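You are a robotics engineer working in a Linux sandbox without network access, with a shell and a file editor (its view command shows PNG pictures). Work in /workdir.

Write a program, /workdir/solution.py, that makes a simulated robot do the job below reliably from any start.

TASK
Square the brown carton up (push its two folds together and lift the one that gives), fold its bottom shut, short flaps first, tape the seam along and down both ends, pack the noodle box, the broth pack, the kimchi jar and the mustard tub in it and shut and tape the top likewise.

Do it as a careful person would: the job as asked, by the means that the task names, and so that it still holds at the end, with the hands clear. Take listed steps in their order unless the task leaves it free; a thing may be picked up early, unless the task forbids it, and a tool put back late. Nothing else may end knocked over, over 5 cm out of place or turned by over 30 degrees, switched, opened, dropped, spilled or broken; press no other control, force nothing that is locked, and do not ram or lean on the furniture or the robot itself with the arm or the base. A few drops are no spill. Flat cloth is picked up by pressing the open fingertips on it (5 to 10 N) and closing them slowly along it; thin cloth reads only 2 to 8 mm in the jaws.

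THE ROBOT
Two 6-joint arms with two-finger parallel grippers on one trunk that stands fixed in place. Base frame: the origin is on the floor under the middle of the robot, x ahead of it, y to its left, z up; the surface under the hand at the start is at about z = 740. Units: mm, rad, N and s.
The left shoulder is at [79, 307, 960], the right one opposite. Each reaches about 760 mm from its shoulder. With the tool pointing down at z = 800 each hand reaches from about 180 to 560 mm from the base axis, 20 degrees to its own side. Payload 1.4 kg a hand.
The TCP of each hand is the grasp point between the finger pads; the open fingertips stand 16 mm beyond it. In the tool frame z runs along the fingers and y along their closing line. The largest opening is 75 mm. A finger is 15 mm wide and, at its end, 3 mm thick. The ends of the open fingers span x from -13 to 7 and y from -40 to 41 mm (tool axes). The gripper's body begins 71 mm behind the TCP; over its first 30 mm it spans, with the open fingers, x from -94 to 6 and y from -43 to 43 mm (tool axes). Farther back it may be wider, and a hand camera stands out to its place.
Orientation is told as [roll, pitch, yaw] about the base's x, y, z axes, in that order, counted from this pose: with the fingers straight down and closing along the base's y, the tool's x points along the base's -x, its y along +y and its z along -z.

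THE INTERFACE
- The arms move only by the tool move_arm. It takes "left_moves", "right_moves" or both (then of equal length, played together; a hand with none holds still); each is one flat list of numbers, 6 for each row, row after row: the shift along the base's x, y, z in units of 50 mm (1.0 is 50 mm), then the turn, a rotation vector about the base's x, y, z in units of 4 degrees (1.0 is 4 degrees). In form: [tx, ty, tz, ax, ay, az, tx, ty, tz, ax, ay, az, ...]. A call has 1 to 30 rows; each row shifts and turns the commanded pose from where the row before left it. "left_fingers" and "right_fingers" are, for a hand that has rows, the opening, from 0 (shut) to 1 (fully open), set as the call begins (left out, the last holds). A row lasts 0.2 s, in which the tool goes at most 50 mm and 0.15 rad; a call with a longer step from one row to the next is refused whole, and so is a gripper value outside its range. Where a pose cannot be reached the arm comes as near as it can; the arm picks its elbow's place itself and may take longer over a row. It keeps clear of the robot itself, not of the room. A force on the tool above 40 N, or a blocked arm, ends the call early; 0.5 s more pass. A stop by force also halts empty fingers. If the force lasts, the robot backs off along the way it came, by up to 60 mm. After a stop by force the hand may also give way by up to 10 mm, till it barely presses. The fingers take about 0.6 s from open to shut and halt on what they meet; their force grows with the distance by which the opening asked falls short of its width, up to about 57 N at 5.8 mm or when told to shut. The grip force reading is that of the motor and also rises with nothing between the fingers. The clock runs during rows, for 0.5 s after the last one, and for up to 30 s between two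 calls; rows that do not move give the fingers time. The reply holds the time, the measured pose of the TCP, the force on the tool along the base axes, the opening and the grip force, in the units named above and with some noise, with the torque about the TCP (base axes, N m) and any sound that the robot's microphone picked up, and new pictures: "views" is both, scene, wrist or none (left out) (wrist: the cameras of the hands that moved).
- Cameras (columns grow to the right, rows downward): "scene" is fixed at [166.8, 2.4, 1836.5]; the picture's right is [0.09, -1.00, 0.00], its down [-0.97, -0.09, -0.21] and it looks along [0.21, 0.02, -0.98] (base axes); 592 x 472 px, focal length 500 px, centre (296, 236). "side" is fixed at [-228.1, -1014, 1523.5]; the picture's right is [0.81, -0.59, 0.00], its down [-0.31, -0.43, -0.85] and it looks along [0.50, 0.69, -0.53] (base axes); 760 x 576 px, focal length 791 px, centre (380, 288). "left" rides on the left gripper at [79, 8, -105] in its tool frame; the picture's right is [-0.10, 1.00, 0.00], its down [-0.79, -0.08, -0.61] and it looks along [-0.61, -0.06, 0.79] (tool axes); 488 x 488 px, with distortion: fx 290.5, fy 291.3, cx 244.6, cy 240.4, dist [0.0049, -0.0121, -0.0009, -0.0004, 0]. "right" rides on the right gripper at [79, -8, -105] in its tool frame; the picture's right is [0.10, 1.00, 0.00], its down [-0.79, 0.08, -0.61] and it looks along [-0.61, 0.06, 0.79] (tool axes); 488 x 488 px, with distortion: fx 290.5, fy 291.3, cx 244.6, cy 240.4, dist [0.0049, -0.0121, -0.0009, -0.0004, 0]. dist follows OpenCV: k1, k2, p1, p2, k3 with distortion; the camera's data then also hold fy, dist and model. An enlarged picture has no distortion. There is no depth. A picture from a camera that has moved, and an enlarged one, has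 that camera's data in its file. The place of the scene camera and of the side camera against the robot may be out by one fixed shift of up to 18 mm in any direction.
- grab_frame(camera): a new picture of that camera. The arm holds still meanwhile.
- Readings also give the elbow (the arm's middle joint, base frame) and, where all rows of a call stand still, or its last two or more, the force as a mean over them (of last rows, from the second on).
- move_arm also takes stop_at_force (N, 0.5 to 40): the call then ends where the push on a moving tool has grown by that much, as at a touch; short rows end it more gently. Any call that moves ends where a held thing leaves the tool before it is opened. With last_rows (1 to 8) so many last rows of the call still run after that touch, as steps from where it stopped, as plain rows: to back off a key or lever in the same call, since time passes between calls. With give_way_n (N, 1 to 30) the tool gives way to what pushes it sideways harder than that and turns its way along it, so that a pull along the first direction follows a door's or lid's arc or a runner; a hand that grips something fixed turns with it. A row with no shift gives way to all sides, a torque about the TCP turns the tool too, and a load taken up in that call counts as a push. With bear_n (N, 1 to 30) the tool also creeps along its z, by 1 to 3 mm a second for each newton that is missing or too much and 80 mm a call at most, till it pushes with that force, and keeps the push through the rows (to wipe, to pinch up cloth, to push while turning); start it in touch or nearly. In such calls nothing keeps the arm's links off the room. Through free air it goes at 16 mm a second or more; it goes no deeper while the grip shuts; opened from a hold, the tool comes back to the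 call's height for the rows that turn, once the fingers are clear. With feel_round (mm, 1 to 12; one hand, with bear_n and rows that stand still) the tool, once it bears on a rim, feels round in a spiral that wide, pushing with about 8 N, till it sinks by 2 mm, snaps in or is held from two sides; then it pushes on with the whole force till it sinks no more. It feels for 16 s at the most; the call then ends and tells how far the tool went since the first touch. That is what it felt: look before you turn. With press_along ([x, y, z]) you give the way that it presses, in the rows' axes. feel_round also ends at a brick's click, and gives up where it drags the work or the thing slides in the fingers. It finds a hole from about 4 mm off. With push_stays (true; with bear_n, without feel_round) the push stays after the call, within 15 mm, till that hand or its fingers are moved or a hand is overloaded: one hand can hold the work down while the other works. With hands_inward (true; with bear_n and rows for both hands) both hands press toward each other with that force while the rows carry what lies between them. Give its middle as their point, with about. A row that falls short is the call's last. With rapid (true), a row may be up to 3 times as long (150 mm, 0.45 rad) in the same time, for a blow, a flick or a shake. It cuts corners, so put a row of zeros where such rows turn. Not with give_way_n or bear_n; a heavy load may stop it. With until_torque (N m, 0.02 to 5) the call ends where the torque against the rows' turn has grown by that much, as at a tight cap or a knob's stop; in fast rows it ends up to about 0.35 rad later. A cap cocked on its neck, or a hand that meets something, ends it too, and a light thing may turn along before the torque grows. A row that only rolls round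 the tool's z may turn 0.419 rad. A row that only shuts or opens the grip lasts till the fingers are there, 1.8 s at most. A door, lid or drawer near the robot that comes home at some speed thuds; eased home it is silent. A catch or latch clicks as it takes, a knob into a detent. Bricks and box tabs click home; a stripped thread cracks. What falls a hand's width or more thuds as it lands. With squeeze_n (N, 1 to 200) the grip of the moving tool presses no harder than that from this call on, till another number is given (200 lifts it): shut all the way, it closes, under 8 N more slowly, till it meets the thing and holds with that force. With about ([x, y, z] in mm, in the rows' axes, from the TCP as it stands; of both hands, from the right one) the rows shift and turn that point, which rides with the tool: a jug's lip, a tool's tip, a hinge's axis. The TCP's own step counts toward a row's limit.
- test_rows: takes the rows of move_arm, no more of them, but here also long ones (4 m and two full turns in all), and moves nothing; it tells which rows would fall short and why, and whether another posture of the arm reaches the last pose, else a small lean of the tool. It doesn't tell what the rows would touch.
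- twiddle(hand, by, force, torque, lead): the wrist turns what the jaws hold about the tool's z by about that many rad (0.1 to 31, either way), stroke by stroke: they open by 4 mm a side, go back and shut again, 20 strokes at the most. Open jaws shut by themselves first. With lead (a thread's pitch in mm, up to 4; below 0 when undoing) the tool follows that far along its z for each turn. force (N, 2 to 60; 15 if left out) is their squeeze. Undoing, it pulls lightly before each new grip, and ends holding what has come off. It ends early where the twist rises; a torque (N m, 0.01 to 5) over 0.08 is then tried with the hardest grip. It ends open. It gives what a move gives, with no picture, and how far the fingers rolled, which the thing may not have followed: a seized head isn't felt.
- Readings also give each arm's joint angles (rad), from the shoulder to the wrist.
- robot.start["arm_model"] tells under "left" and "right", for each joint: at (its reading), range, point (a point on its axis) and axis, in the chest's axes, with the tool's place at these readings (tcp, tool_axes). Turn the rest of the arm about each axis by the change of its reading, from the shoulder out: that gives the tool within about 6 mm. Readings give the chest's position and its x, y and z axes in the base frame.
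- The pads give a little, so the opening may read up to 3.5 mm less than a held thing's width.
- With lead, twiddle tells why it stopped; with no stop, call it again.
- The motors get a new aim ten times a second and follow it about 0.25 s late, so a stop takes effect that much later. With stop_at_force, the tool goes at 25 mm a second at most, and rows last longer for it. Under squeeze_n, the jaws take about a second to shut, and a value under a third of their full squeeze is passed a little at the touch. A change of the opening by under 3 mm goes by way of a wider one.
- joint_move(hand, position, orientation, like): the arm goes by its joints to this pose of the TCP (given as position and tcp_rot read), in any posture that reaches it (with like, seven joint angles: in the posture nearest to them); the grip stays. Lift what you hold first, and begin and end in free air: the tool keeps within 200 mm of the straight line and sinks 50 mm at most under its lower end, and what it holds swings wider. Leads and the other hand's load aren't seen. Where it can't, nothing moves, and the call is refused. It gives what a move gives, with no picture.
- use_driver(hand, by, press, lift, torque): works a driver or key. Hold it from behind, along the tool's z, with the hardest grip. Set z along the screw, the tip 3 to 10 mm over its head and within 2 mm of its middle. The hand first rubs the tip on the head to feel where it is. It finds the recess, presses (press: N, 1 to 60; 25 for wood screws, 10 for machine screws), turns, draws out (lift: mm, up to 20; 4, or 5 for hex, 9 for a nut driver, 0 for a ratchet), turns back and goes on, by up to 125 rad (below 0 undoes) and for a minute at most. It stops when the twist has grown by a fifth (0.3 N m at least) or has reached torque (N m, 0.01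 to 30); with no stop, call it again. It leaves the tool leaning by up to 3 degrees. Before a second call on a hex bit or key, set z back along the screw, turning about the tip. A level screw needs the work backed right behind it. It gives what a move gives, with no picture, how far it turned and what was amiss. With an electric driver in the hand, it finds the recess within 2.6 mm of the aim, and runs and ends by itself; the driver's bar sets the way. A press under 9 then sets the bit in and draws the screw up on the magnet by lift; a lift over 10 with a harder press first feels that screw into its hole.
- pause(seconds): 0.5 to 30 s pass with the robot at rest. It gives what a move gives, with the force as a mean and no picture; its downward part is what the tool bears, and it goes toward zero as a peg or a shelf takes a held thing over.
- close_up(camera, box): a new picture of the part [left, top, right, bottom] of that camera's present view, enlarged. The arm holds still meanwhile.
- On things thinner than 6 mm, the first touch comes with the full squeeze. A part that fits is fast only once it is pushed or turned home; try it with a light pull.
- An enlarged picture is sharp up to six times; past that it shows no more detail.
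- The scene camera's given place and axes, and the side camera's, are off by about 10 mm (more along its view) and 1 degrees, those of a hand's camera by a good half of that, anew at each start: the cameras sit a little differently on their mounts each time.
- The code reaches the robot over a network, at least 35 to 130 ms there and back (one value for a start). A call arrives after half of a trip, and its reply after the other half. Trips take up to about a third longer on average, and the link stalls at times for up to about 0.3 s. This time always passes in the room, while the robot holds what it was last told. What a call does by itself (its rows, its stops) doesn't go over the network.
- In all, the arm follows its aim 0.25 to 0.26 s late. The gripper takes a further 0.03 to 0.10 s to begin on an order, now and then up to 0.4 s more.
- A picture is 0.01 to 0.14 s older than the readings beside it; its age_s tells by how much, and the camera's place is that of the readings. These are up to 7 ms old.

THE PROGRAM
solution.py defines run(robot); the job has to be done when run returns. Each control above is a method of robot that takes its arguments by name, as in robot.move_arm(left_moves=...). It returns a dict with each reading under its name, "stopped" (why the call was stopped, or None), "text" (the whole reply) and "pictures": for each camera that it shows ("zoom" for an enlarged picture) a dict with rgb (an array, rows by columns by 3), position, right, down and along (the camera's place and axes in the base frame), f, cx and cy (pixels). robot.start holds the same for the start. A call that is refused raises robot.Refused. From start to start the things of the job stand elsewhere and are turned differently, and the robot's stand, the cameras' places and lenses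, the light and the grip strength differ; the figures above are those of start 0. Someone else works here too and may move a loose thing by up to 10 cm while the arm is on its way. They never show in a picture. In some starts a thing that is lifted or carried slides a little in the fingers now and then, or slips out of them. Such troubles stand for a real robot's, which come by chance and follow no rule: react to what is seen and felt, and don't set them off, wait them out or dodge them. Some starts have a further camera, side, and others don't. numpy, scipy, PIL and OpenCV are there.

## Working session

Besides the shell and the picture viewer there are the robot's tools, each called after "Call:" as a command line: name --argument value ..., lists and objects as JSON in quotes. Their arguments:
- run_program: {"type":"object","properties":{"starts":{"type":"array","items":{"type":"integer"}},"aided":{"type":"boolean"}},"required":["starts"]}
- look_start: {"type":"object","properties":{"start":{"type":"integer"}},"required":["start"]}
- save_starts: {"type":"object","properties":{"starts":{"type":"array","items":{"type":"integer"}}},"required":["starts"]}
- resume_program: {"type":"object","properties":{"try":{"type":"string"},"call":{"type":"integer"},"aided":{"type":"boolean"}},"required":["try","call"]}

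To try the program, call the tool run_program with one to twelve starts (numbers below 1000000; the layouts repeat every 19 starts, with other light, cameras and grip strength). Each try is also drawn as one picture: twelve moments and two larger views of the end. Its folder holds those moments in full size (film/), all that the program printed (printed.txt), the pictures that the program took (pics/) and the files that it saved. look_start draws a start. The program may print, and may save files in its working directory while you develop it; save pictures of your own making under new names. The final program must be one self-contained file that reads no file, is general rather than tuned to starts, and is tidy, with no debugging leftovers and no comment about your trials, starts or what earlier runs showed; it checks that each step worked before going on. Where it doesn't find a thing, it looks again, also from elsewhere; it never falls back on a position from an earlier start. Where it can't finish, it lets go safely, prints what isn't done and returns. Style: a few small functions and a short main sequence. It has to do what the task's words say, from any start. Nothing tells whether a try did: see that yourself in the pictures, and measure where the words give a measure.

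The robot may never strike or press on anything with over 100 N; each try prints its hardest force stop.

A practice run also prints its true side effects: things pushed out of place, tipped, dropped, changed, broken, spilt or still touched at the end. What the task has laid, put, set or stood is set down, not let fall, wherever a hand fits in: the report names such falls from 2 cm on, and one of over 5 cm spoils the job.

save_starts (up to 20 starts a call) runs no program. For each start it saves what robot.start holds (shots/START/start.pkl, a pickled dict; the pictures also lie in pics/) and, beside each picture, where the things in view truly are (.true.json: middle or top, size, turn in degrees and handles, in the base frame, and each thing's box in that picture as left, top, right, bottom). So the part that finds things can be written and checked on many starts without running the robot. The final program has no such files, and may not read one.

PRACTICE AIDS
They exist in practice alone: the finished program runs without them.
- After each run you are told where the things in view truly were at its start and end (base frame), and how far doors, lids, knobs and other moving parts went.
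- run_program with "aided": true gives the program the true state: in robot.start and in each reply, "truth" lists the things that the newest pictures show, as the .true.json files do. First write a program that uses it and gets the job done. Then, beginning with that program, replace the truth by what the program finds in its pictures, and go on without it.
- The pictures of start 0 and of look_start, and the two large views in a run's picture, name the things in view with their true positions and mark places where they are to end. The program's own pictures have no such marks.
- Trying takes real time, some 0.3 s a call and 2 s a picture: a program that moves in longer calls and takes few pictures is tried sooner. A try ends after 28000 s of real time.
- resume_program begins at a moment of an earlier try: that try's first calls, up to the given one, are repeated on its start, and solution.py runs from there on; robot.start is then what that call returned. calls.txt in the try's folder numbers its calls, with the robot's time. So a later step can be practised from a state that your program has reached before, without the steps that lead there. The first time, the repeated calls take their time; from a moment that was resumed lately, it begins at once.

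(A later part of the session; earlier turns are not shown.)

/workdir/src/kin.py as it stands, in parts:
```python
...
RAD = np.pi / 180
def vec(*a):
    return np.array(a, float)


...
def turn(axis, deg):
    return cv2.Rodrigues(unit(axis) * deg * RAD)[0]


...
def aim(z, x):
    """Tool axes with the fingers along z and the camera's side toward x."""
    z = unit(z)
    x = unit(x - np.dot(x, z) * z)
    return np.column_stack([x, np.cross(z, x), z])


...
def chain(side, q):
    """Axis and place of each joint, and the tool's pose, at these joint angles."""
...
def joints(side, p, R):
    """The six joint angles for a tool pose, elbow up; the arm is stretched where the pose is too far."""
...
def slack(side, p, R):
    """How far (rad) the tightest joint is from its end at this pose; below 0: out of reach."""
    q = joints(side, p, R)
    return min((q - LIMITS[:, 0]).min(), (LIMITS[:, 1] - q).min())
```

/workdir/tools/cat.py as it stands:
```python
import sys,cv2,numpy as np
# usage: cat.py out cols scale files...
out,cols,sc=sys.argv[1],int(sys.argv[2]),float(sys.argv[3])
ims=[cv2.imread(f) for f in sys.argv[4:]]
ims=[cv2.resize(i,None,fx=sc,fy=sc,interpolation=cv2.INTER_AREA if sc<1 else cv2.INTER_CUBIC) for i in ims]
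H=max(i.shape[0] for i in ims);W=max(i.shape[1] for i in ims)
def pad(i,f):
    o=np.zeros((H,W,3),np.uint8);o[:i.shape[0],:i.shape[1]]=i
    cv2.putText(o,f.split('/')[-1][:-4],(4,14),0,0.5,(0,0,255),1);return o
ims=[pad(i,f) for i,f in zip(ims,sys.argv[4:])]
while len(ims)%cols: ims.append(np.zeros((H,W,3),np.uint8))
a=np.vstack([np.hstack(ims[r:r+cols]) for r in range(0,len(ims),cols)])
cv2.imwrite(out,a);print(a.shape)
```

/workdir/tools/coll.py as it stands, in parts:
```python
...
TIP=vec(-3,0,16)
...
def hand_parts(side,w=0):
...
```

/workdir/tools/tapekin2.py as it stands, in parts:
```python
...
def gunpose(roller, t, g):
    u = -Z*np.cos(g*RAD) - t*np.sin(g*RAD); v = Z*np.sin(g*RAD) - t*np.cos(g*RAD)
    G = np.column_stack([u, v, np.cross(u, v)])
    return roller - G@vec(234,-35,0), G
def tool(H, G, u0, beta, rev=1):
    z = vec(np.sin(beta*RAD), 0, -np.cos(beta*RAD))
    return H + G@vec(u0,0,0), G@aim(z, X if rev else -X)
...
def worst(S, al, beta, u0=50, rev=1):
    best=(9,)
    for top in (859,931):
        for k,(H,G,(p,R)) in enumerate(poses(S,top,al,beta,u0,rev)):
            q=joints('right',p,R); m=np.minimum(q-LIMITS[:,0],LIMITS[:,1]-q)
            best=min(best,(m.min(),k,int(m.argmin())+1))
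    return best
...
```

```bash
cd /workdir; for f in exp/gunlib.py exp/rolllib.py exp/flaplib.py exp/holdlib.py exp/t3.py exp/sq.py tools/tapekin2.py tools/coll.py; do echo "#### $f"; cat $f; done
```

```text
#### exp/gunlib.py
ROLL, ROLLER = vec(130, 26, 0), vec(234, -35, 0)
def gun_axes(t, g):
    u = -Z*np.cos(g*RAD) - t*np.sin(g*RAD); v = Z*np.sin(g*RAD) - t*np.cos(g*RAD)
    return np.column_stack([u, v, np.cross(u, v)])
HOLD = aim(vec(0.2, 0, -1), X)
GRIP = vec(50, 0, -2)
class Gun:
    def __init__(self, R):
        self.R = R; self.hold = HOLD; self.point = HOLD.T @ (ROLLER - GRIP)
        R.weight, R.centre = 3.8, HOLD.T @ (vec(118, 10, 0) - GRIP); R.sync()
    def pose(self, P, g, push=TCP, t=Y):
        return self.R.pose(P, gun_axes(t, g) @ self.hold, push, self.point)
    def roller(self): return self.R.where(self.point)
    def true(self, T, fix=False):
        g = T['red tape gun']; H = vec(*g['handles'][0]); G = self.R.axes @ self.hold.T
        a, b = unit(G @ vec(93.7, 17.6, 0)), unit(vec(*g['centre']) - H)
        G = Rotation.from_rotvec(np.cross(a, b)).as_matrix() @ G
        P = H + G @ ROLLER
        log('roller true', P, 'read', self.roller(), 'g %.0f' % (np.arctan2(-G[1, 0], -G[2, 0]) / RAD), 'lean %.0f' % (G[0, 0] / RAD))
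        if fix: self.hold = G.T @ self.R.axes; self.point = self.R.axes.T @ (P - self.R.at)
def gun_truth(rig):
    for cam in ('right', 'side', 'scene'):
        T = truth(rig.robot.grab_frame(camera=cam))
        log(cam, len(T), 'red tape gun' in T)
        if 'red tape gun' in T: break
    g = T['red tape gun']
    return vec(*g['handles'][0]), turn(Z, g['yaw'])
def take_gun(rig):
    R = rig.right
    R.go((vec(380, -400, 930), DOWN), fingers=0.8)
    H, G = gun_truth(rig)
    N = G @ aim(-Z, -X)
    R.go((H + G @ vec(25, 0, 70), N))
    R.shift(-68 * Z, speed=80)
    R.grip(0, rows=5)
    R.shift(15 * Z, speed=40)
    c = H + G @ ROLL
    def at(a): 
        Q = turn(Z, a); return c + Q @ (R.p - c), Q @ R.R
    R.go(*[at(a) for a in range(10, 51, 10)])
    R.shift(-16 * Z, speed=40)
    R.grip(0.8); R.shift(100 * Z)
    R.go((R.p, turn(Z, -90) @ R.R), (R.p, turn(Z, -180) @ R.R), spin=42)
    H, G = gun_truth(rig)
    N = G @ HOLD
    P = H + G @ GRIP
    R.go((P + 70 * Z, N))
    R.shift(-70 * Z, speed=80)
    R.grip(0, rows=5)
    R.shift(150 * Z, speed=100)
    return Gun(R)
#### exp/rolllib.py
HALF = 113.5
def leaning(inward, phi, theta, face=1):
    a = turn(Y, theta) @ X
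    return aim(np.cos(phi * RAD) * a + np.sin(phi * RAD) * inward, face * a)

def roll(rig, c, c1, outline, spot, look=None):
    """c: wall centre before; c1: xy after; outline: corners (x, z) about the centre; spot: where the hands press"""
    L, R = rig.left, rig.right
    def poses(t, gap, force, lift):
        Q = turn(Y, t)
        z = TABLE - min((Q @ vec(x, 0, z))[2] for x, z in outline) + lift
        mid = vec(*(c[:2] + (c1[:2] - c[:2]) * t / 90), z) + Q @ spot
        return {L: L.pose(mid + (HALF + gap) * Y, leaning(-Y, 56, 36 + t), -force * Y),
                R: R.pose(mid - (HALF + gap) * Y, leaning(Y, 48, 24 + t * 0.97, -1), force * Y)}
    def play(steps, fingers=None, **o):
        ps = [poses(*s) for s in steps]
        return rig.play({h: [p[h] for p in ps] for h in (L, R)}, fingers, **o)
    first = poses(0, 50, 0, 90)
    rig.play({h: h.swing(first[h]) for h in (L, R)}, {L: 50 / 75, R: 0})
    play([(0, 20, 0, 0)])
    L.sync(); R.sync()
    play([(0, 0, 0, 0), (0, 0, 4.5, 0)], speed=40)
    if look: look('grip')
    play([(0, 0, 4.5, 10)] + [(t, 0, 4.5, 12) for t in range(9, 46, 9)], speed=100)
    if look: look('half')
    play([(t, 0, 4.5, 12) for t in range(54, 91, 9)], speed=100)
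    if look: look('air')
    play([(90, 0, 4.5, -1)], speed=30)
    play([(90, 0, 0, -1), (90, 25, 0, 0)], speed=40)
    if look: look('down')
    play([(60, 60, 0, 60)])

def stand_up(rig, c, c1, below, look=None):
    """Pinch the upper long flap of the lying carton (centre c) and stand it on its far end, `below` under its centre, at c1."""
    L = rig.left
    def axes(th):
        a = turn(Y, th) @ X
        z = unit(a - Y)
        return aim(z, a + Y)
    def pose(edge, body, hand, lift=0):
        hinge = edge + turn(Y, body) @ vec(-below - 56, 0, 155) + lift * Z
        return L.pose(hinge - 52 * turn(Y, hand) @ X + 45 * Y, axes(hand), point=TCP)
    edge = vec(c[0] + below, c[1], TABLE)
    E = edge + vec(-below - 131, 45, 155)
    P = E + turn(Y, 45) @ vec(20, 0, 26)
    back = -60 * axes(45)[:, 2]
    L.go(*L.swing(L.pose(P + back + 30 * Z, axes(45), point=TCP)), L.pose(P + back, axes(45), point=TCP), fingers=1)
    L.go(L.pose(P, axes(45), point=TCP), speed=100)
    if look: look('in')
    L.go(pose(edge, 8, 45), fingers=0, speed=70)
    if look: look('grip')
    edge1 = vec(c1[0] - 78, c1[1], TABLE)
    L.go(pose(edge, 20, 45, 5), pose(edge, 35, 48, 20), pose(edge1, 55, 68, 20), speed=120)
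    if look: look('half')
    L.go(pose(edge1, 60, 72, 0), pose(edge1, 70, 78, -1), pose(edge1, 80, 81, -1), pose(edge1, 90, 84, 0), speed=70)
    if look: look('up')
    L.grip(0.5)
    L.shift(-60 * L.R[:, 2])
#### exp/flaplib.py
def lean(inward, phi, theta=90, spin=0):
    a = turn(Y, theta) @ X
    z = np.cos(phi * RAD) * a + np.sin(phi * RAD) * inward
    return turn(z, spin) @ aim(z, -inward)

def both(rig, f, steps, fingers=None, **o):
    return rig.play({h: [f(h, s, *k) for k in steps] for h, s in ((rig.left, 1), (rig.right, -1))}, fingers, **o)

def short_flaps(rig, top, deep=160, look=None):
    def at(h, s, deg, r=56):
        P = top + vec(2, s * (110 - r * np.sin(deg * RAD)), -4 + r * np.cos(deg * RAD))
        n = vec(0, s * np.cos(deg * RAD), np.sin(deg * RAD))
        R = lean(-s * Y, np.interp(deg, (0, 90, 135, 160), (42, 40, 30, 18)), np.interp(deg, (-25, 40), (78, 87)))
        return h.pose(P + 8 * n, R, -np.interp(deg, (-5, 15), (0, 3)) * n)
    rig.play({h: h.swing(at(h, s, -20, 100)) for h, s in ((rig.left, 1), (rig.right, -1))}, {rig.left: 0.65, rig.right: 0.65})
    both(rig, at, [(-25, 60), (0,), (20,)], speed=80)
    if look: look('s20')
    both(rig, at, [(40,)], speed=80)
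    if look: look('s40')
    both(rig, at, [(65,), (90,)], speed=80)
    if look: look('s90')
    both(rig, at, [(110,), (130,)], speed=80)
    if look: look('s130')
    both(rig, at, [(145,), (deep,)], speed=80)
    if look: look('sdeep')
    rig.robot.pause(seconds=3)
    both(rig, at, [(135,), (110,), (90,), (45,), (10, 110)], speed=120)
    if look: look('sfree')

def tilt(a, b):
    return unit((np.tan(a * RAD), np.tan(b * RAD), -1))

def long_flaps(rig, top, look=None):
    def at(h, s, d, z, force=0, y=0):
        deg = np.degrees(np.arctan2(max(d + 7, 0), z))
        n = vec(s * np.cos(deg * RAD), 0, np.sin(deg * RAD))
        P = top + vec(s * (75 - d), y * (s > 0), z + (y / 3) * (s < 0))
        R = aim(tilt(np.interp(deg, (0, 60), (3, -10)), np.interp(deg, (0, 90), (-64, -50))), -X) if s > 0 else turn(Y, -np.interp(deg, (0, 60), (38, 52))) @ DOWN
        return h.pose(P, R, -force * n)
    rig.play({h: h.swing(at(h, s, -35, 60, 0, 150)) for h, s in ((rig.left, 1), (rig.right, -1))}, {rig.left: 0, rig.right: 1})
    both(rig, at, [(-28, 56)], speed=150)
    if look: look('l-22')
    both(rig, at, [(-7, 56), (0, 56, 3), (15, 55, 6)], speed=60)
    if look: look('l20')
    both(rig, at, [(42, 50, 6)], speed=60)
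    if look: look('l45')
    both(rig, at, [(48, 30, 6), (46, 8, 7)], speed=60)
    if look: look('l90')
    rig.robot.pause(seconds=2)
    both(rig, at, [(40, 30, 2), (25, 55), (5, 100)], speed=100)
    if look: look('lfree')
#### exp/holdlib.py
def hold(rig, top, y=80, force=18):
    L = rig.left
    R = lean(-Y, 58, 90)
    P = top + vec(0, y, 0)
    L.go(*L.swing(L.pose(P + 110 * Z, R)), fingers=1)
    L.go(L.pose(P + 55 * Z, R), L.pose(P + 25 * Z, R, -5 * Z), L.pose(P + 12 * Z, R, -10 * Z), speed=60)
    L.go(L.pose(P + 5 * Z, R, -force * Z), fingers=0.55, speed=20)

#### exp/t3.py
def run(robot):
    rig = Rig(robot); L, R = rig.left, rig.right
    top = vec(409, -85, 927)
    gun = Gun(R)
    R.p, R.R = gun.pose(gun.roller(), 25, 3 * Y - 5.5 * Z)
    def look(tag, y=-110, size=90):
        T, _ = zoom(rig, tag, top + vec(0, y, 0), size, 'side')
        if 'red tape gun' in T: gun.true(T)
    def at(x, y, z, g, F):
        return gun.pose(top + vec(x, y, 3.5 + z), g, F)
    R.go(at(-15, -78, 16, 22, 0 * Y), speed=40); R.sync()
    T, _ = zoom(rig, 'near', top + vec(0, -110, 20), 120, 'side')
    gun.true(T, fix=True)
    hold(rig, top, 85)
    quiet()
    def rips(): return rig.last['text'].count('rip,') + rig.last['text'].count('rip\n') + rig.last['text'].endswith('rip')
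    def heard(): return [l for l in rig.last['text'].split('\n') if 'heard' in l]
    y = -80
    for x in (-18, -15, -12, -9, -6, -3, 0):
        R.go(at(x, y, 14, 22, 0 * Y), at(x, y, 6, 22, 0 * Y), at(x, y, 6, 22, -7 * Z), speed=40)
        log('x', x, gun.roller() - top, R.force, heard())
        if heard(): break
    look('lat')
    y = -58
    R.go(at(0, y, 14, 22, 2 * Y), speed=40)
    for F in (1, 2, 3, 4, 5, 6, 7):
        R.go(at(0, y, 6, 22, 2 * Y - F * Z), speed=40)
        robot.pause(seconds=0.5); 
        log('F', F, gun.roller() - top, R.force, heard())
        if heard(): break
    look('force')
    y = -36
    for x in (18, 15, 12, 9, 6, 3, 0):
        R.go(at(x, y, 14, 22, 2 * Y), at(x, y, 6, 22, 2 * Y), at(x, y, 6, 22, 2 * Y - 7 * Z), speed=40)
        log('x', x, gun.roller() - top, R.force, heard())
        if heard(): break
    look('lat2', -60)
    log(rig.last['text'])
#### exp/sq.py
LONG, SHORT, HIGH, FLAP, CARD = 220.0, 150.0, 112.0, 75.0, 3.5

def arc(side, deg):
    """Where the right fold is, from where it lay, with the carton opened by deg."""
    return SHORT * ((np.cos(2 * RAD) - np.cos(deg * RAD)) * side + (np.sin(deg * RAD) - np.sin(2 * RAD)) * Z)

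def diagonal(side, deg):
    return unit((LONG + SHORT * np.cos(deg * RAD)) * side - SHORT * np.sin(deg * RAD) * Z)

def pry(rig, left_fold, side, RL, RR):
    L, R = rig.left, rig.right
    right_fold = left_fold - (LONG + SHORT) * side
    rig.play({L: [tip(left_fold + 10 * side + h * Z, RL) for h in (150, 22)], R: [tip(right_fold - 12 * side + h * Z, RR) for h in (150, 25)]}, {L: 4 / 75, R: 0})
    R.touch(-45 * Z)
    floor = R.tip[2]
    R.leave(20 * Z)
    L.touch(-45 * Z)
    L.grip(None, rows=10, bear_n=15, push_stays=True)
    P = right_fold - 12 * side
    for height in (8.3, 9.5, 7.0):
        P[2] = floor + height
        R.go(tip(P, RR), speed=60); R.settle(P, RR)
        R.touch(45 * side, 3)
        P0 = R.tip
        R.go(tip(P0, RR, 22 * side), speed=40)
        a = R.tip @ side
        R.go(*[tip(P0 + arc(side, d), RR, 22 * diagonal(side, d)) for d in (4, 7, 12, 20)], speed=20)
        log('height', height, 'adv', R.tip @ side - a, P0, R.tip, R.force)
        if R.tip @ side - a > 5.5: return P0
        R.go(tip(P0, RR, 10 * side), tip(P0 - 10 * side, RR), speed=40)
        R.leave(15 * Z)
        P = P0 - 10 * side

def run(robot):
    rig = Rig(robot); L, R = rig.left, rig.right
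    side = Y
    RL, RR = aim((0.3, -.38, -0.85), -X), aim((0.3, .38, -0.85), -X)
    P0 = pry(rig, vec(392, 75, TABLE), side, RL, RR)
    C = (392, -100, 800)
    zoom(rig, 'a20', C)
    R.go(*[tip(P0 + arc(side, d), RR, np.interp(d, (20, 40), (18, 7)) * diagonal(side, d)) for d in range(25, 71, 5)], speed=60)
    zoom(rig, 'a70', C)
    L.leave(20 * Z)
    zoom(rig, 'lift', C)
    s = -70 * side
    rig.play({L: [(L.p + s, L.R)], R: [(R.p + s, R.R)]}, speed=60)
    P0 = P0 + s
    R.go(*[tip(P0 + arc(side, d), RR, 5 * diagonal(side, d) - np.interp(d, (70, 90), (0, 8)) * Z) for d in range(75, 91, 5)], speed=60)
    zoom(rig, 'a90', C)
    L.leave(25 * side + 40 * Z); L.shift(100 * side + 120 * Z)
    zoom(rig, 'gone', C)
    def over(d): return tip(P0 + arc(side, d), RR, -np.interp(d, (90, 140), (8, 4)) * Z + np.interp(d, (90, 140), (2.5, 0)) * side)
    R.go(*[over(d) for d in range(95, 136, 5)], speed=60)
    zoom(rig, 'a135', C)
    robot.pause(seconds=6)
    R.go(*[tip(P0 + arc(side, d), RR, -np.interp(d, (90, 135), (0, 5)) * Z) for d in range(130, 89, -5)], speed=60)
    zoom(rig, 'back', C)
    R.leave(40 * Z)
    zoom(rig, 'free', C)
#### tools/tapekin2.py
import sys; sys.path.insert(0,'/workdir/tools')
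from coll import *
def gunpose(roller, t, g):
    u = -Z*np.cos(g*RAD) - t*np.sin(g*RAD); v = Z*np.sin(g*RAD) - t*np.cos(g*RAD)
    G = np.column_stack([u, v, np.cross(u, v)])
    return roller - G@vec(234,-35,0), G
def tool(H, G, u0, beta, rev=1):
    z = vec(np.sin(beta*RAD), 0, -np.cos(beta*RAD))
    return H + G@vec(u0,0,0), G@aim(z, X if rev else -X)
PH=((-126,-50,10),(-126,12,10),(0,12,25),(126,12,52),(126,-50,52),(126,-50,28))
def poses(S, top, al, beta, u0=50, rev=1):
    t = turn(Z, al)@X
    for a, d, g in PH:
        H, G = gunpose(vec(S[0],S[1],top+d)+a*t, t, g)
        yield H,G,tool(H,G,u0,beta,rev)
def worst(S, al, beta, u0=50, rev=1):
    best=(9,)
    for top in (859,931):
        for k,(H,G,(p,R)) in enumerate(poses(S,top,al,beta,u0,rev)):
            q=joints('right',p,R); m=np.minimum(q-LIMITS[:,0],LIMITS[:,1]-q)
            best=min(best,(m.min(),k,int(m.argmin())+1))
    return best
if __name__=='__main__':
  for beta in (-20,-5,11):
    print('beta',beta)
    for S in ((400,-160),(400,-90),(400,-20),(450,-160),(450,-90),(450,-20),(500,-160),(500,-90),(500,-20)):
        print(S,' '.join('%d:%5.2f(p%d j%d)'%(al,*worst(S,al,beta)) for al in (120,135,150,165,180)))
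#### tools/coll.py
import sys; sys.path.insert(0,'/workdir/src')
from kin import *
TIP=vec(-3,0,16)
def _box(lo,hi,step=8):
    g=[np.linspace(a,b,max(2,int((b-a)/step)+1)) for a,b in zip(lo,hi)]
    P=np.stack(np.meshgrid(*g,indexing='ij'),-1).reshape(-1,3)
    on=np.zeros(len(P),bool)
    for k in range(3): on|=(P[:,k]==lo[k])|(P[:,k]==hi[k])
    return P[on]
def hand_parts(side,w=0):
    s=1 if side=='left' else -1
    fing=[]
    for z in np.arange(16,-63,-4.):
        xl=np.interp(-z,[-16,30,50,63],[-7,-50,-96,-96]); t=np.interp(-z,[-16,10,52,63],[2.5,7.5,24,24])
        for x in np.linspace(xl,5,max(2,int((5-xl)/6)+1)):
            for y in (w/2,w/2+t):
                fing+= [(x,y,z),(x,-y,z)]
    cyl=[(-44+28*np.cos(a),28*np.sin(a),z) for a in np.arange(0,6.28,.3) for z in np.arange(-190,-84,8)]
    return dict(finger=np.array(fing),body=_box((-98,-42,-85),(4,42,-62)),cyl=np.array(cyl),
      cam=_box((63,8*s-17,-139),(97,8*s+17,-105)),stalk=_box((-16,-7,-130),(63,7,-116)))
def motor(side,p,R):
    q=joints(side,p,R); h,_=chain(side,q)
    ax,pl=h[4]; a4,p4=h[3]
    return ax,pl
def plate_dist(P,o,A,lo,hi):
    L=(P-o)@A; d=np.maximum(np.array(lo)-L,L-np.array(hi))
    return np.where((d<=0).all(1),d.max(1),np.linalg.norm(np.maximum(d,0),axis=1))
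def carton(top,flaps,yaw=0):
    """top: centre at long-flap hinge height. flaps: dict near, far, left, right angles"""
    Q=turn(Z,yaw); out={}
    for n,o,half,dist,dz in (('near',-X,113,75,0),('far',X,113,75,0),('left',Y,74,110,-4),('right',-Y,74,110,-4)):
        o=Q@o; t=np.cross(Z,o); h=top+dist*o+dz*Z
        out[n+'_wall']=(h,np.column_stack([t,Z,o]),(-half,-110,0),(half,0,3.5))
        a=flaps[n]*RAD; up=Z*np.cos(a)-o*np.sin(a); nn=o*np.cos(a)+Z*np.sin(a)
        out[n]=(h,np.column_stack([t,up,nn]),(-half,0,0),(half,75,3.5))
    return out
def clear(side,p,R,C,w=0,skip=(),thr=12):
    res=[]
    for k,P in hand_parts(side,w).items():
        W=p+P@R.T
        for n,pl in C.items():
            if (k,n) in skip: continue
            d=plate_dist(W,*pl).min()
            if d<thr: res.append('%s/%s %.0f'%(k,n,d))
    return res
def cloud(side,p,R,w=0): return p+np.vstack(list(hand_parts(side,w).values()))@R.T
def between(a,b):
    from scipy.spatial import cKDTree
    return cKDTree(a).query(b)[0].min()
```

```bash
cd /workdir; cat > tools/tapekin3.py <<'EOF'
import sys; sys.path.insert(0,'/workdir/tools')
from coll import *
from tapekin2 import gunpose, tool
from scipy.spatial import cKDTree
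HP={s:np.vstack(list(hand_parts(s,w).values()))[::3] for s,w in (('left',40),('right',22))}
def spheres(side,p,R):
    q=joints(side,p,R); h,_=chain(side,q)
    P=[h[1][1],h[2][1],h[3][1],h[4][1]]
    out=[]
    for a,b in zip(P,P[1:]):
        out+=[a+(b-a)*k for k in np.linspace(0,1,int(np.linalg.norm(b-a)/20)+2)]
    ax,pl=h[4]
    out+=[pl+ax*k for k in (-50,-25,25,50)]
    return np.array(out)
_g=[(u,v,w) for u in np.arange(-57,73,10) for v in(-12,12) for w in(-15,15)]+[(130+54*np.cos(a),26+54*np.sin(a),w) for a in np.arange(0,6.28,.25) for w in (-29,0,29)]+[(u,v,w) for u in (200,220,240) for v in (-45,-25,-5) for w in (-29,29)]
GUN=np.array(_g,float)
def body(side,p,R,extra=None):
    c=p+HP[side]@R.T
    if extra is not None: c=np.vstack([c,extra])
    return c,spheres(side,p,R)
def dist(A,B,r=35):
    ta=cKDTree(A[0]); ts=cKDTree(A[1])
    return min(ta.query(B[0])[0].min(), ta.query(B[1])[0].min()-r, ts.query(B[0])[0].min()-r, ts.query(B[1])[0].min()-2*r)
def lean(inward,phi):
    z=-Z*np.cos(phi*RAD)+np.sin(phi*RAD)*inward
    return aim(z,-inward)
def rightbody(S,top,al,a,d,g,beta,u0=50):
    t=turn(Z,al)@X
    H,G=gunpose(vec(S[0],S[1],top+d)+a*t,t,g); p,R=tool(H,G,u0,beta)
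    return body('right',p,R,H+GUN@G.T),slack('right',p,R),p,R
def best_left(S,top,al,Bs,a,dirs,phis=(30,45,58)):
    t=turn(Z,al)@X; best=(-999,)
    for d in dirs:
        for phi in phis:
            R=lean(turn(Z,d)@X,phi); p=vec(S[0],S[1],top)+a*t-R@TIP
            s=slack('left',p,R)
            if s<0.12: continue
            L=body('left',p,R)
            best=max(best,(min(dist(L,B) for B in Bs),d,phi,s))
    return best
if __name__=='__main__':
  for beta in (11,25):
   for al in (110,120,135,150):
    for S in ((400,-160),(400,-90),(450,-160),(450,-90),(450,-20)):
        row=[]
        for top in (859,931):
            st=[rightbody(S,top,al,*k,beta) for k in ((-126,-45,10),(-126,12,10),(-85,12,20))]
            en=[rightbody(S,top,al,*k,beta) for k in ((126,12,50),(126,-45,50),(126,-45,30))]
            b1=best_left(S,top,al,[k[0] for k in st],10,[al+180-k for k in (0,15,30)],(45,58))
            b2=best_left(S,top,al,[k[0] for k in en],-10,range(-130,-29,20))
            row.append('sl %.2f/%.2f start %s end %s'%(min(k[1] for k in st),min(k[1] for k in en),np.round(b1[:3]).astype(int),np.round(b2[:3]).astype(int)))
        print(beta,al,S,' | '.join(row),flush=True)
EOF
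time python3 tools/tapekin3.py
```

```text
11 110 (400, -160) sl 0.44/0.42 start [ 73 290  58] end [-20 -50  30] | sl 0.67/0.42 start [ 73 290  58] end [ -29 -110   58]
11 110 (400, -90) sl 0.45/0.39 start [ 73 290  58] end [ -14 -110   58] | sl 0.68/0.39 start [ 73 290  58] end [ -30 -110   45]
11 110 (450, -160) sl 0.60/0.54 start [ 73 290  58] end [-28 -70  45] | sl 0.81/0.54 start [ 73 290  58] end [-30 -90  58]
11 110 (450, -90) sl 0.61/0.49 start [ 73 290  58] end [-25 -70  45] | sl 0.82/0.49 start [ 73 290  58] end [-31 -90  58]
11 110 (450, -20) sl 0.69/0.45 start [ 73 290  58] end [-28 -30  30] | sl 0.89/0.45 start [ 73 290  58] end [-45 -50  58]
11 120 (400, -160) sl 0.55/0.52 start [ 73 300  58] end [-18 -90  58] | sl 0.77/0.52 start [ 73 300  58] end [ -24 -110   58]
11 120 (400, -90) sl 0.54/0.49 start [ 73 300  58] end [ -5 -70  30] | sl 0.75/0.49 start [ 73 300  58] end [ -28 -110   58]
11 120 (450, -160) sl 0.71/0.60 start [ 73 300  58] end [-26 -90  45] | sl 0.93/0.66 start [ 73 300  58] end [-29 -90  58]
11 120 (450, -90) sl 0.72/0.61 start [ 73 300  58] end [-13 -30  30] | sl 0.92/0.61 start [ 73 300  58] end [-25 -30  45]
11 120 (450, -20) sl 0.77/0.57 start [ 73 300  58] end [-16 -30  45] | sl 0.97/0.57 start [ 73 300  58] end [-29 -90  45]
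11 135 (400, -160) sl 0.64/0.28 start [ 73 315  58] end [  23 -110   45] | sl 0.64/0.48 start [ 73 315  58] end [  22 -110   58]
11 135 (400, -90) sl 0.68/0.50 start [ 73 315  58] end [  22 -110   58] | sl 0.86/0.67 start [ 73 315  58] end [  19 -110   58]
11 135 (450, -160) sl 0.67/0.34 start [ 73 315  58] end [ 12 -90  58] | sl 0.67/0.49 start [ 73 315  58] end [ 12 -90  58]
11 135 (450, -90) sl 0.84/0.56 start [ 73 315  58] end [ 12 -90  58] | sl 0.85/0.74 start [ 73 315  58] end [   4 -110   58]
11 135 (450, -20) sl 0.93/0.69 start [ 73 315  58] end [  3 -90  58] | sl 1.03/0.78 start [ 73 315  58] end [-21 -90  45]
11 150 (400, -160) sl 0.42/0.01 start [ 73 330  58] end [  33 -110   45] | sl 0.42/0.24 start [ 73 330  58] end [  31 -110   58]
11 150 (400, -90) sl 0.60/0.24 start [ 73 330  58] end [  33 -110   30] | sl 0.60/0.41 start [ 73 330  58] end [  33 -110   45]
11 150 (450, -160) sl 0.43/0.03 start [ 73 330  58] end [ 20 -90  45] | sl 0.43/0.25 start [ 73 330  58] end [ 19 -90  58]
11 150 (450, -90) sl 0.59/0.26 start [ 73 330  58] end [  33 -110   45] | sl 0.59/0.43 start [ 73 330  58] end [  31 -110   58]
11 150 (450, -20) sl 0.75/0.52 start [ 73 330  58] end [  33 -110   45] | sl 0.75/0.66 start [ 73 330  58] end [  33 -110   45]
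25 110 (400, -160) sl 0.67/0.34 start [ 73 290  58] end [-31 -90  58] | sl 0.93/0.34 start [ 73 290  58] end [ -30 -110   58]
25 110 (400, -90) sl 0.68/0.32 start [ 73 290  58] end [-38 -70  58] | sl 0.94/0.32 start [ 73 290  58] end [ -41 -110   45]
25 110 (450, -160) sl 0.83/0.42 start [ 73 290  58] end [-48 -90  58] | sl 1.08/0.42 start [ 73 290  58] end [-49 -90  58]
25 110 (450, -90) sl 0.85/0.38 start [ 73 290  58] end [-47 -70  58] | sl 1.09/0.38 start [ 73 290  58] end [ -33 -110   58]
25 110 (450, -20) sl 0.93/-0.21 start [ 73 290  58] end [-37 -50  45] | sl 1.09/-0.21 start [ 73 290  58] end [-46 -90  58]
25 120 (400, -160) sl 0.77/0.41 start [ 73 300  58] end [-18 -90  58] | sl 1.02/0.41 start [ 73 300  58] end [ -24 -110   58]
25 120 (400, -90) sl 0.77/0.39 start [ 73 300  58] end [ -16 -110   58] | sl 1.02/0.39 start [ 73 300  58] end [-28 -90  45]
25 120 (450, -160) sl 0.94/0.51 start [ 73 300  58] end [-27 -50  45] | sl 1.08/0.51 start [ 73 300  58] end [-30 -90  58]
25 120 (450, -90) sl 0.94/0.47 start [ 73 300  58] end [-26 -90  58] | sl 1.14/0.47 start [ 73 300  58] end [-32 -90  45]
25 120 (450, -20) sl 1.01/0.45 start [ 73 300  58] end [-42 -50  45] | sl 1.12/0.37 start [ 73 300  58] end [ -31 -110   45]
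25 135 (400, -160) sl 0.83/0.52 start [ 73 315  58] end [  23 -110   45] | sl 0.83/0.52 start [ 73 315  58] end [  22 -110   58]
25 135 (400, -90) sl 0.91/0.52 start [ 73 315  58] end [  22 -110   58] | sl 1.01/0.52 start [ 73 315  58] end [  19 -110   58]
25 135 (450, -160) sl 0.84/0.56 start [ 73 315  58] end [ 12 -90  58] | sl 0.84/0.68 start [ 73 315  58] end [ 12 -90  58]
25 135 (450, -90) sl 1.00/0.64 start [ 73 315  58] end [ 12 -90  58] | sl 0.97/0.64 start [ 73 315  58] end [   4 -110   58]
25 135 (450, -20) sl 1.16/0.61 start [ 73 315  58] end [  3 -90  58] | sl 0.93/0.61 start [ 73 315  58] end [-24 -90  58]
25 150 (400, -160) sl 0.63/0.24 start [ 73 330  58] end [  33 -110   45] | sl 0.63/0.47 start [ 73 330  58] end [  31 -110   58]
25 150 (400, -90) sl 0.78/0.47 start [ 73 330  58] end [  33 -110   30] | sl 0.78/0.66 start [ 73 330  58] end [  33 -110   45]
25 150 (450, -160) sl 0.64/0.22 start [ 73 330  58] end [ 20 -90  45] | sl 0.59/0.45 start [ 73 330  58] end [ 19 -90  58]
25 150 (450, -90) sl 0.77/0.46 start [ 73 330  58] end [  33 -110   45] | sl 0.66/0.65 start [ 73 330  58] end [  31 -110   58]
25 150 (450, -20) sl 0.90/0.74 start [ 73 330  58] end [  33 -110   45] | sl 0.62/0.82 start [ 73 330  58] end [  33 -110   45]
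real	0m4.244s
user	0m4.192s
sys	0m0.079s
```

```bash
cd /workdir; python3 tools/cat.py view/a.png 5 0.62 $(for n in 0 1 2 3 4 5 6 7 8 9 10 11 12 13 14 15 16 17 18; do ls shots/$n/pics/*scene.png; done)
```

```text
(1172, 1835, 3)
```

View /workdir/view/a.png

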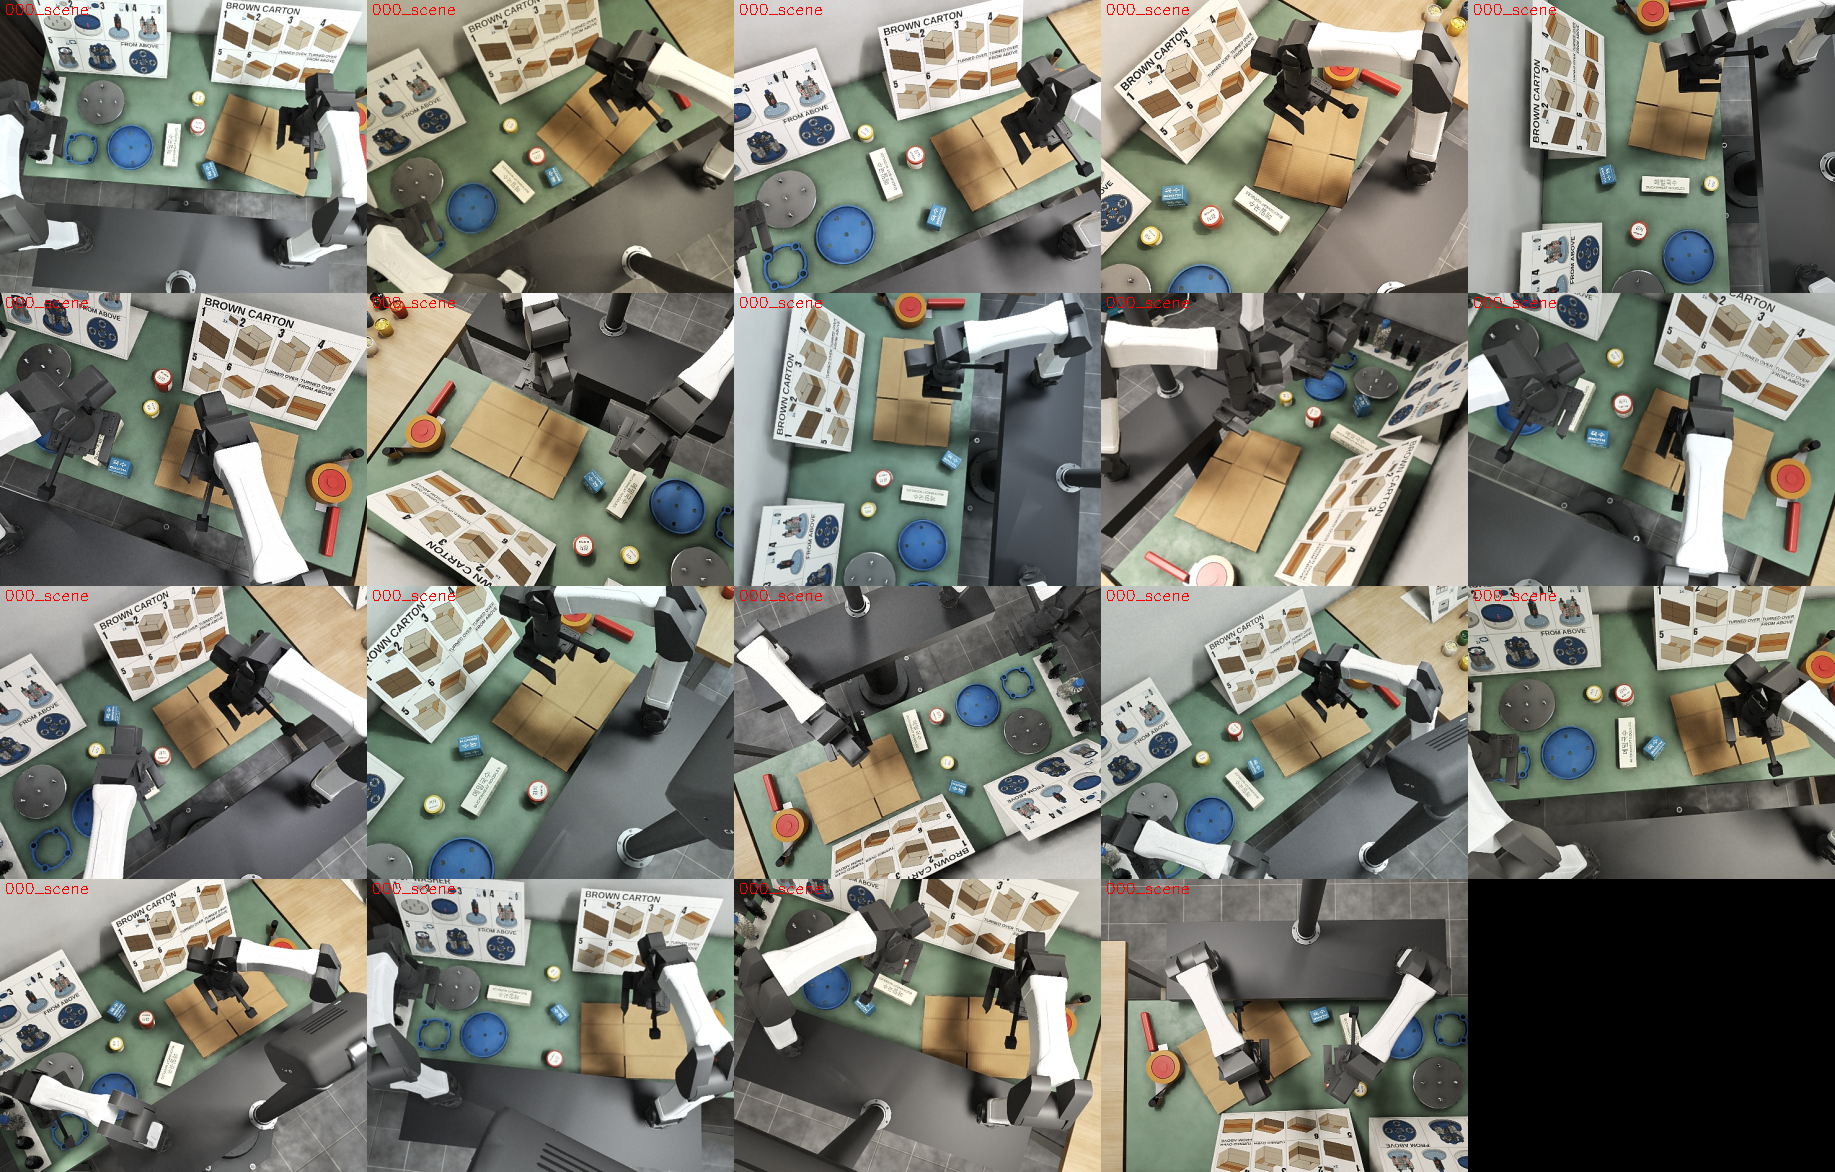

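```bash
cd /workdir; cat > tools/tapekin4.py <<'EOF'
import sys; sys.path.insert(0,'/workdir/tools')
from tapekin3 import *
import itertools
def search(S,al,beta,u0,offs,g=48):
    t=turn(Z,al)@X; n=-np.cross(Z,t)
    tops=(859,931)
    en={top:[rightbody(S,top,al,*k,beta,u0) for k in ((126,12,g),(126,-42,g),(126,-42,30))] for top in tops}
    sl=min(k[1] for top in tops for k in en[top])
    out=[]
    for a,b in offs:
        best=(-999,0,0,0)
        for d,phi,spin in itertools.product(range(-130,-29,20),(30,45,60,72),(0,60,-60,180)):
            R=lean(turn(Z,d)@X,phi); R=turn(R[:,2],spin)@R
            m=999
            for top in tops:
                p=vec(S[0],S[1],top)+a*t+b*n-R@TIP
                if slack('left',p,R)<0.12: m=-999;break
                L=body('left',p,R)
                if L[0][:,2].min()<top-25: m=-999;break
                m=min(m,min(dist(L,k[0]) for k in en[top]))
            best=max(best,(m,d,phi,spin))
        out.append('%s:%s'%((a,b),np.round(best).astype(int)))
    return sl,out
for al in (90,105,120,135):
    for S in ((400,-230),(400,-160),(400,-90),(460,-160),(460,-90)):
        sl,o=search(S,al,11,50,((-10,0),(-10,35),(60,35),(0,62),(70,62)))
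        print(al,S,'%.2f'%sl,' '.join(o),flush=True)
EOF
time python3 tools/tapekin4.py
```

```text
90 (400, -230) 0.31 (-10, 0):[-34 -30  72  60] (-10, 35):[ -42 -110   72   60] (60, 35):[ -32 -110   72   60] (0, 62):[ -33 -110   72   60] (70, 62):[-30 -90  72  60]
90 (400, -160) 0.25 (-10, 0):[-39 -30  72  60] (-10, 35):[-54 -30  72  60] (60, 35):[ -41 -110   45  180] (0, 62):[-53 -90  60 -60] (70, 62):[ -33 -110   45  180]
90 (400, -90) 0.19 (-10, 0):[-43 -30  72  60] (-10, 35):[-49 -90  30  60] (60, 35):[-44 -70  45 -60] (0, 62):[-49 -70  30  60] (70, 62):[-47 -50  45 -60]
90 (460, -160) 0.36 (-10, 0):[-35 -30  72  60] (-10, 35):[-47 -30  72  60] (60, 35):[-48 -30  72  60] (0, 62):[-57 -30  60  60] (70, 62):[-45 -90  60 -60]
90 (460, -90) -0.21 (-10, 0):[-46 -30  72  60] (-10, 35):[-53 -50  30  60] (60, 35):[-52 -30  72  60] (0, 62):[-54 -50  72  60] (70, 62):[-52 -50  30 -60]
105 (400, -230) 0.45 (-10, 0):[-31 -70  45   0] (-10, 35):[ -29 -110   72   60] (60, 35):[-27 -90  60 -60] (0, 62):[ -29 -110   72   60] (70, 62):[ -13 -110   72   60]
105 (400, -160) 0.39 (-10, 0):[-30 -70  45   0] (-10, 35):[-30 -70  45  60] (60, 35):[ -28 -110   45  180] (0, 62):[-31 -70  45   0] (70, 62):[-24 -90  60 -60]
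105 (400, -90) 0.35 (-10, 0):[ -33 -110   30  180] (-10, 35):[ -31 -110   45  180] (60, 35):[-28 -70  30 -60] (0, 62):[-30 -70  30 -60] (70, 62):[-28 -50  30 -60]
105 (460, -160) 0.52 (-10, 0):[ -32 -110   72   60] (-10, 35):[-33 -90  45  60] (60, 35):[-31 -90  60 -60] (0, 62):[-32 -70  72  60] (70, 62):[-30 -90  72  60]
105 (460, -90) 0.46 (-10, 0):[-43 -90  60 -60] (-10, 35):[-32 -90  60 -60] (60, 35):[-32 -90  45   0] (0, 62):[-32 -90  72  60] (70, 62):[-30 -70  60 -60]
120 (400, -230) 0.32 (-10, 0):[   1 -110   72   60] (-10, 35):[   4 -110   72   60] (60, 35):[   9 -110   60  -60] (0, 62):[  19 -110   72   60] (70, 62):[  26 -110   45  180]
120 (400, -160) 0.53 (-10, 0):[ -17 -110   72   60] (-10, 35):[   1 -110   72   60] (60, 35):[   9 -110   60  -60] (0, 62):[  9 -90  60 -60] (70, 62):[  26 -110   45  180]
120 (400, -90) 0.51 (-10, 0):[-24 -30  45  60] (-10, 35):[-25 -70  45   0] (60, 35):[-18 -90  45   0] (0, 62):[-22 -90  45  60] (70, 62):[  -6 -110   60  -60]
120 (460, -160) 0.62 (-10, 0):[ -28 -110   72   60] (-10, 35):[-18 -90  60 -60] (60, 35):[   0 -110   45  180] (0, 62):[-22 -90  72  60] (70, 62):[ 10 -90  60 -60]
120 (460, -90) 0.65 (-10, 0):[-27 -50  30  60] (-10, 35):[-28 -90  72  60] (60, 35):[ -20 -110   45  180] (0, 62):[-25 -90  60 -60] (70, 62):[-13 -90  60 -60]
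135 (400, -230) 0.08 (-10, 0):[  6 -90  60 -60] (-10, 35):[ 31 -90  60 -60] (60, 35):[  15 -110   72   60] (0, 62):[ 48 -90  60 -60] (70, 62):[  36 -110   72   60]
135 (400, -160) 0.29 (-10, 0):[  8 -90  45   0] (-10, 35):[  38 -110   45  180] (60, 35):[  14 -110   60  -60] (0, 62):[  55 -110   45  180] (70, 62):[  31 -110   45  180]
135 (400, -90) 0.51 (-10, 0):[  29 -110   60  -60] (-10, 35):[  40 -110   60  -60] (60, 35):[  14 -110   60  -60] (0, 62):[  52 -110   45  180] (70, 62):[  31 -110   45  180]
135 (460, -160) 0.36 (-10, 0):[  6 -90  60 -60] (-10, 35):[ 31 -90  60 -60] (60, 35):[  11 -110   45  180] (0, 62):[ 48 -90  60 -60] (70, 62):[  31 -110   45  180]
135 (460, -90) 0.59 (-10, 0):[  6 -90  60 -60] (-10, 35):[ 24 -90  60 -60] (60, 35):[  14 -110   60  -60] (0, 62):[ 35 -90  60 -60] (70, 62):[  31 -110   45  180]
real	0m16.866s
user	0m16.924s
sys	0m0.016s
```

```bash
cd /workdir; cat > tools/t.py <<'EOF'
import sys; sys.path.insert(0,'/workdir/tools')
from tapekin2 import *
import tapekin2
tapekin2.PH=((-126,-45,10),(-126,12,10),(0,12,25),(126,12,48),(126,-42,48),(126,-42,30))
for rev,betas in ((0,(30,45,55)),(1,(18,25))):
  for beta in betas:
    print('rev',rev,'beta',beta)
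    for S in ((400,-200),(400,-130),(400,-60),(470,-200),(470,-130),(470,-60)):
        print(S,' '.join('%d:%5.2f(p%d j%d)'%(al,*worst(S,al,beta,50,rev)) for al in (135,145,155,165,180)))
EOF
python3 tools/t.py
```

```text
rev 0 beta 30
(400, -200) 135:-0.75(p5 j6) 145:-0.57(p5 j6) 155:-0.36(p3 j6) 165:-0.41(p4 j2) 180:-0.52(p3 j4)
(400, -130) 135:-0.85(p5 j6) 145:-0.70(p5 j6) 155:-0.53(p5 j6) 165:-0.30(p5 j6) 180:-0.11(p1 j4)
(400, -60) 135:-0.91(p5 j6) 145:-0.77(p5 j6) 155:-0.63(p5 j6) 165:-0.46(p5 j6) 180:-0.09(p5 j6)
(470, -200) 135:-0.60(p5 j6) 145:-0.43(p5 j6) 155:-0.20(p5 j6) 165:-0.21(p1 j3) 180:-0.35(p1 j4)
(470, -130) 135:-0.70(p5 j6) 145:-0.56(p5 j6) 155:-0.39(p5 j6) 165:-0.17(p5 j6) 180:-0.21(p0 j3)
(470, -60) 135:-0.77(p5 j6) 145:-0.64(p5 j6) 155:-0.50(p5 j6) 165:-0.34(p5 j6) 180:-0.21(p0 j3)
rev 0 beta 45
(400, -200) 135:-1.00(p3 j6) 145:-0.98(p3 j6) 155:-0.77(p3 j6) 165:-0.44(p3 j6) 180:-0.50(p3 j4)
(400, -130) 135:-1.06(p5 j6) 145:-0.99(p3 j6) 155:-0.78(p3 j6) 165:-0.55(p3 j6) 180:-0.24(p1 j4)
(400, -60) 135:-0.99(p5 j6) 145:-1.00(p3 j6) 155:-0.79(p3 j6) 165:-0.57(p3 j6) 180:-0.21(p1 j3)
(470, -200) 135:-0.73(p5 j6) 145:-0.52(p3 j6) 155:-0.29(p3 j6) 165:-0.21(p0 j3) 180:-0.30(p1 j4)
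(470, -130) 135:-0.87(p5 j6) 145:-0.67(p5 j6) 155:-0.46(p5 j6) 165:-0.21(p1 j3) 180:-0.21(p0 j3)
(470, -60) 135:-0.96(p5 j6) 145:-0.78(p5 j6) 155:-0.59(p5 j6) 165:-0.38(p5 j6) 180:-0.21(p0 j3)
rev 0 beta 55
(400, -200) 135:-1.03(p5 j6) 145:-0.90(p5 j6) 155:-1.05(p3 j6) 165:-0.89(p3 j6) 180:-0.52(p3 j4)
(400, -130) 135:-0.91(p5 j6) 145:-1.04(p5 j6) 155:-1.07(p3 j6) 165:-0.83(p3 j6) 180:-0.27(p1 j4)
(400, -60) 135:-0.89(p2 j6) 145:-1.04(p5 j6) 155:-1.06(p3 j6) 165:-0.81(p3 j6) 180:-0.38(p3 j6)
(470, -200) 135:-0.99(p3 j6) 145:-0.74(p3 j6) 155:-0.47(p3 j6) 165:-0.21(p0 j3) 180:-0.29(p1 j4)
(470, -130) 135:-1.05(p3 j6) 145:-0.87(p3 j6) 155:-0.62(p3 j6) 165:-0.35(p3 j6) 180:-0.21(p0 j3)
(470, -60) 135:-1.06(p5 j6) 145:-0.95(p3 j6) 155:-0.71(p3 j6) 165:-0.46(p3 j6) 180:-0.21(p0 j3)
rev 1 beta 18
(400, -200) 135: 0.29(p4 j3) 145: 0.11(p4 j3) 155: 0.01(p4 j3) 165:-0.27(p4 j2) 180:-1.05(p3 j4)
(400, -130) 135: 0.50(p5 j3) 145: 0.32(p4 j3) 155: 0.13(p4 j3) 165: 0.01(p4 j3) 180:-0.25(p4 j2)
(400, -60) 135: 0.60(p3 j5) 145: 0.56(p5 j3) 155: 0.35(p4 j3) 165: 0.15(p4 j3) 180:-0.00(p4 j3)
(470, -200) 135: 0.33(p4 j3) 145: 0.14(p4 j3) 155: 0.01(p4 j3) 165:-0.21(p1 j3) 180:-1.08(p3 j6)
(470, -130) 135: 0.58(p4 j3) 145: 0.35(p4 j3) 155: 0.16(p4 j3) 165:-0.20(p1 j3) 180:-0.21(p0 j3)
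(470, -60) 135: 0.78(p3 j5) 145: 0.61(p4 j3) 155: 0.38(p4 j3) 165: 0.15(p1 j3) 180:-0.21(p0 j3)
rev 1 beta 25
(400, -200) 135: 0.43(p4 j3) 145: 0.24(p4 j3) 155: 0.11(p4 j3) 165:-0.02(p4 j2) 180:-1.06(p3 j4)
(400, -130) 135: 0.55(p3 j5) 145: 0.45(p4 j3) 155: 0.25(p4 j3) 165: 0.10(p4 j3) 180:-0.21(p1 j3)
(400, -60) 135: 0.54(p3 j5) 145: 0.65(p3 j5) 155: 0.47(p4 j3) 165: 0.26(p4 j3) 180:-0.21(p1 j3)
(470, -200) 135: 0.44(p4 j3) 145: 0.24(p4 j3) 155:-0.21(p1 j3) 165:-0.21(p0 j3) 180:-0.44(p3 j6)
(470, -130) 135: 0.70(p4 j3) 145: 0.46(p4 j3) 155: 0.25(p4 j3) 165:-0.21(p1 j3) 180:-0.21(p0 j3)
(470, -60) 135: 0.70(p3 j5) 145: 0.65(p1 j3) 155: 0.32(p1 j3) 165:-0.21(p1 j3) 180:-0.21(p0 j3)
```

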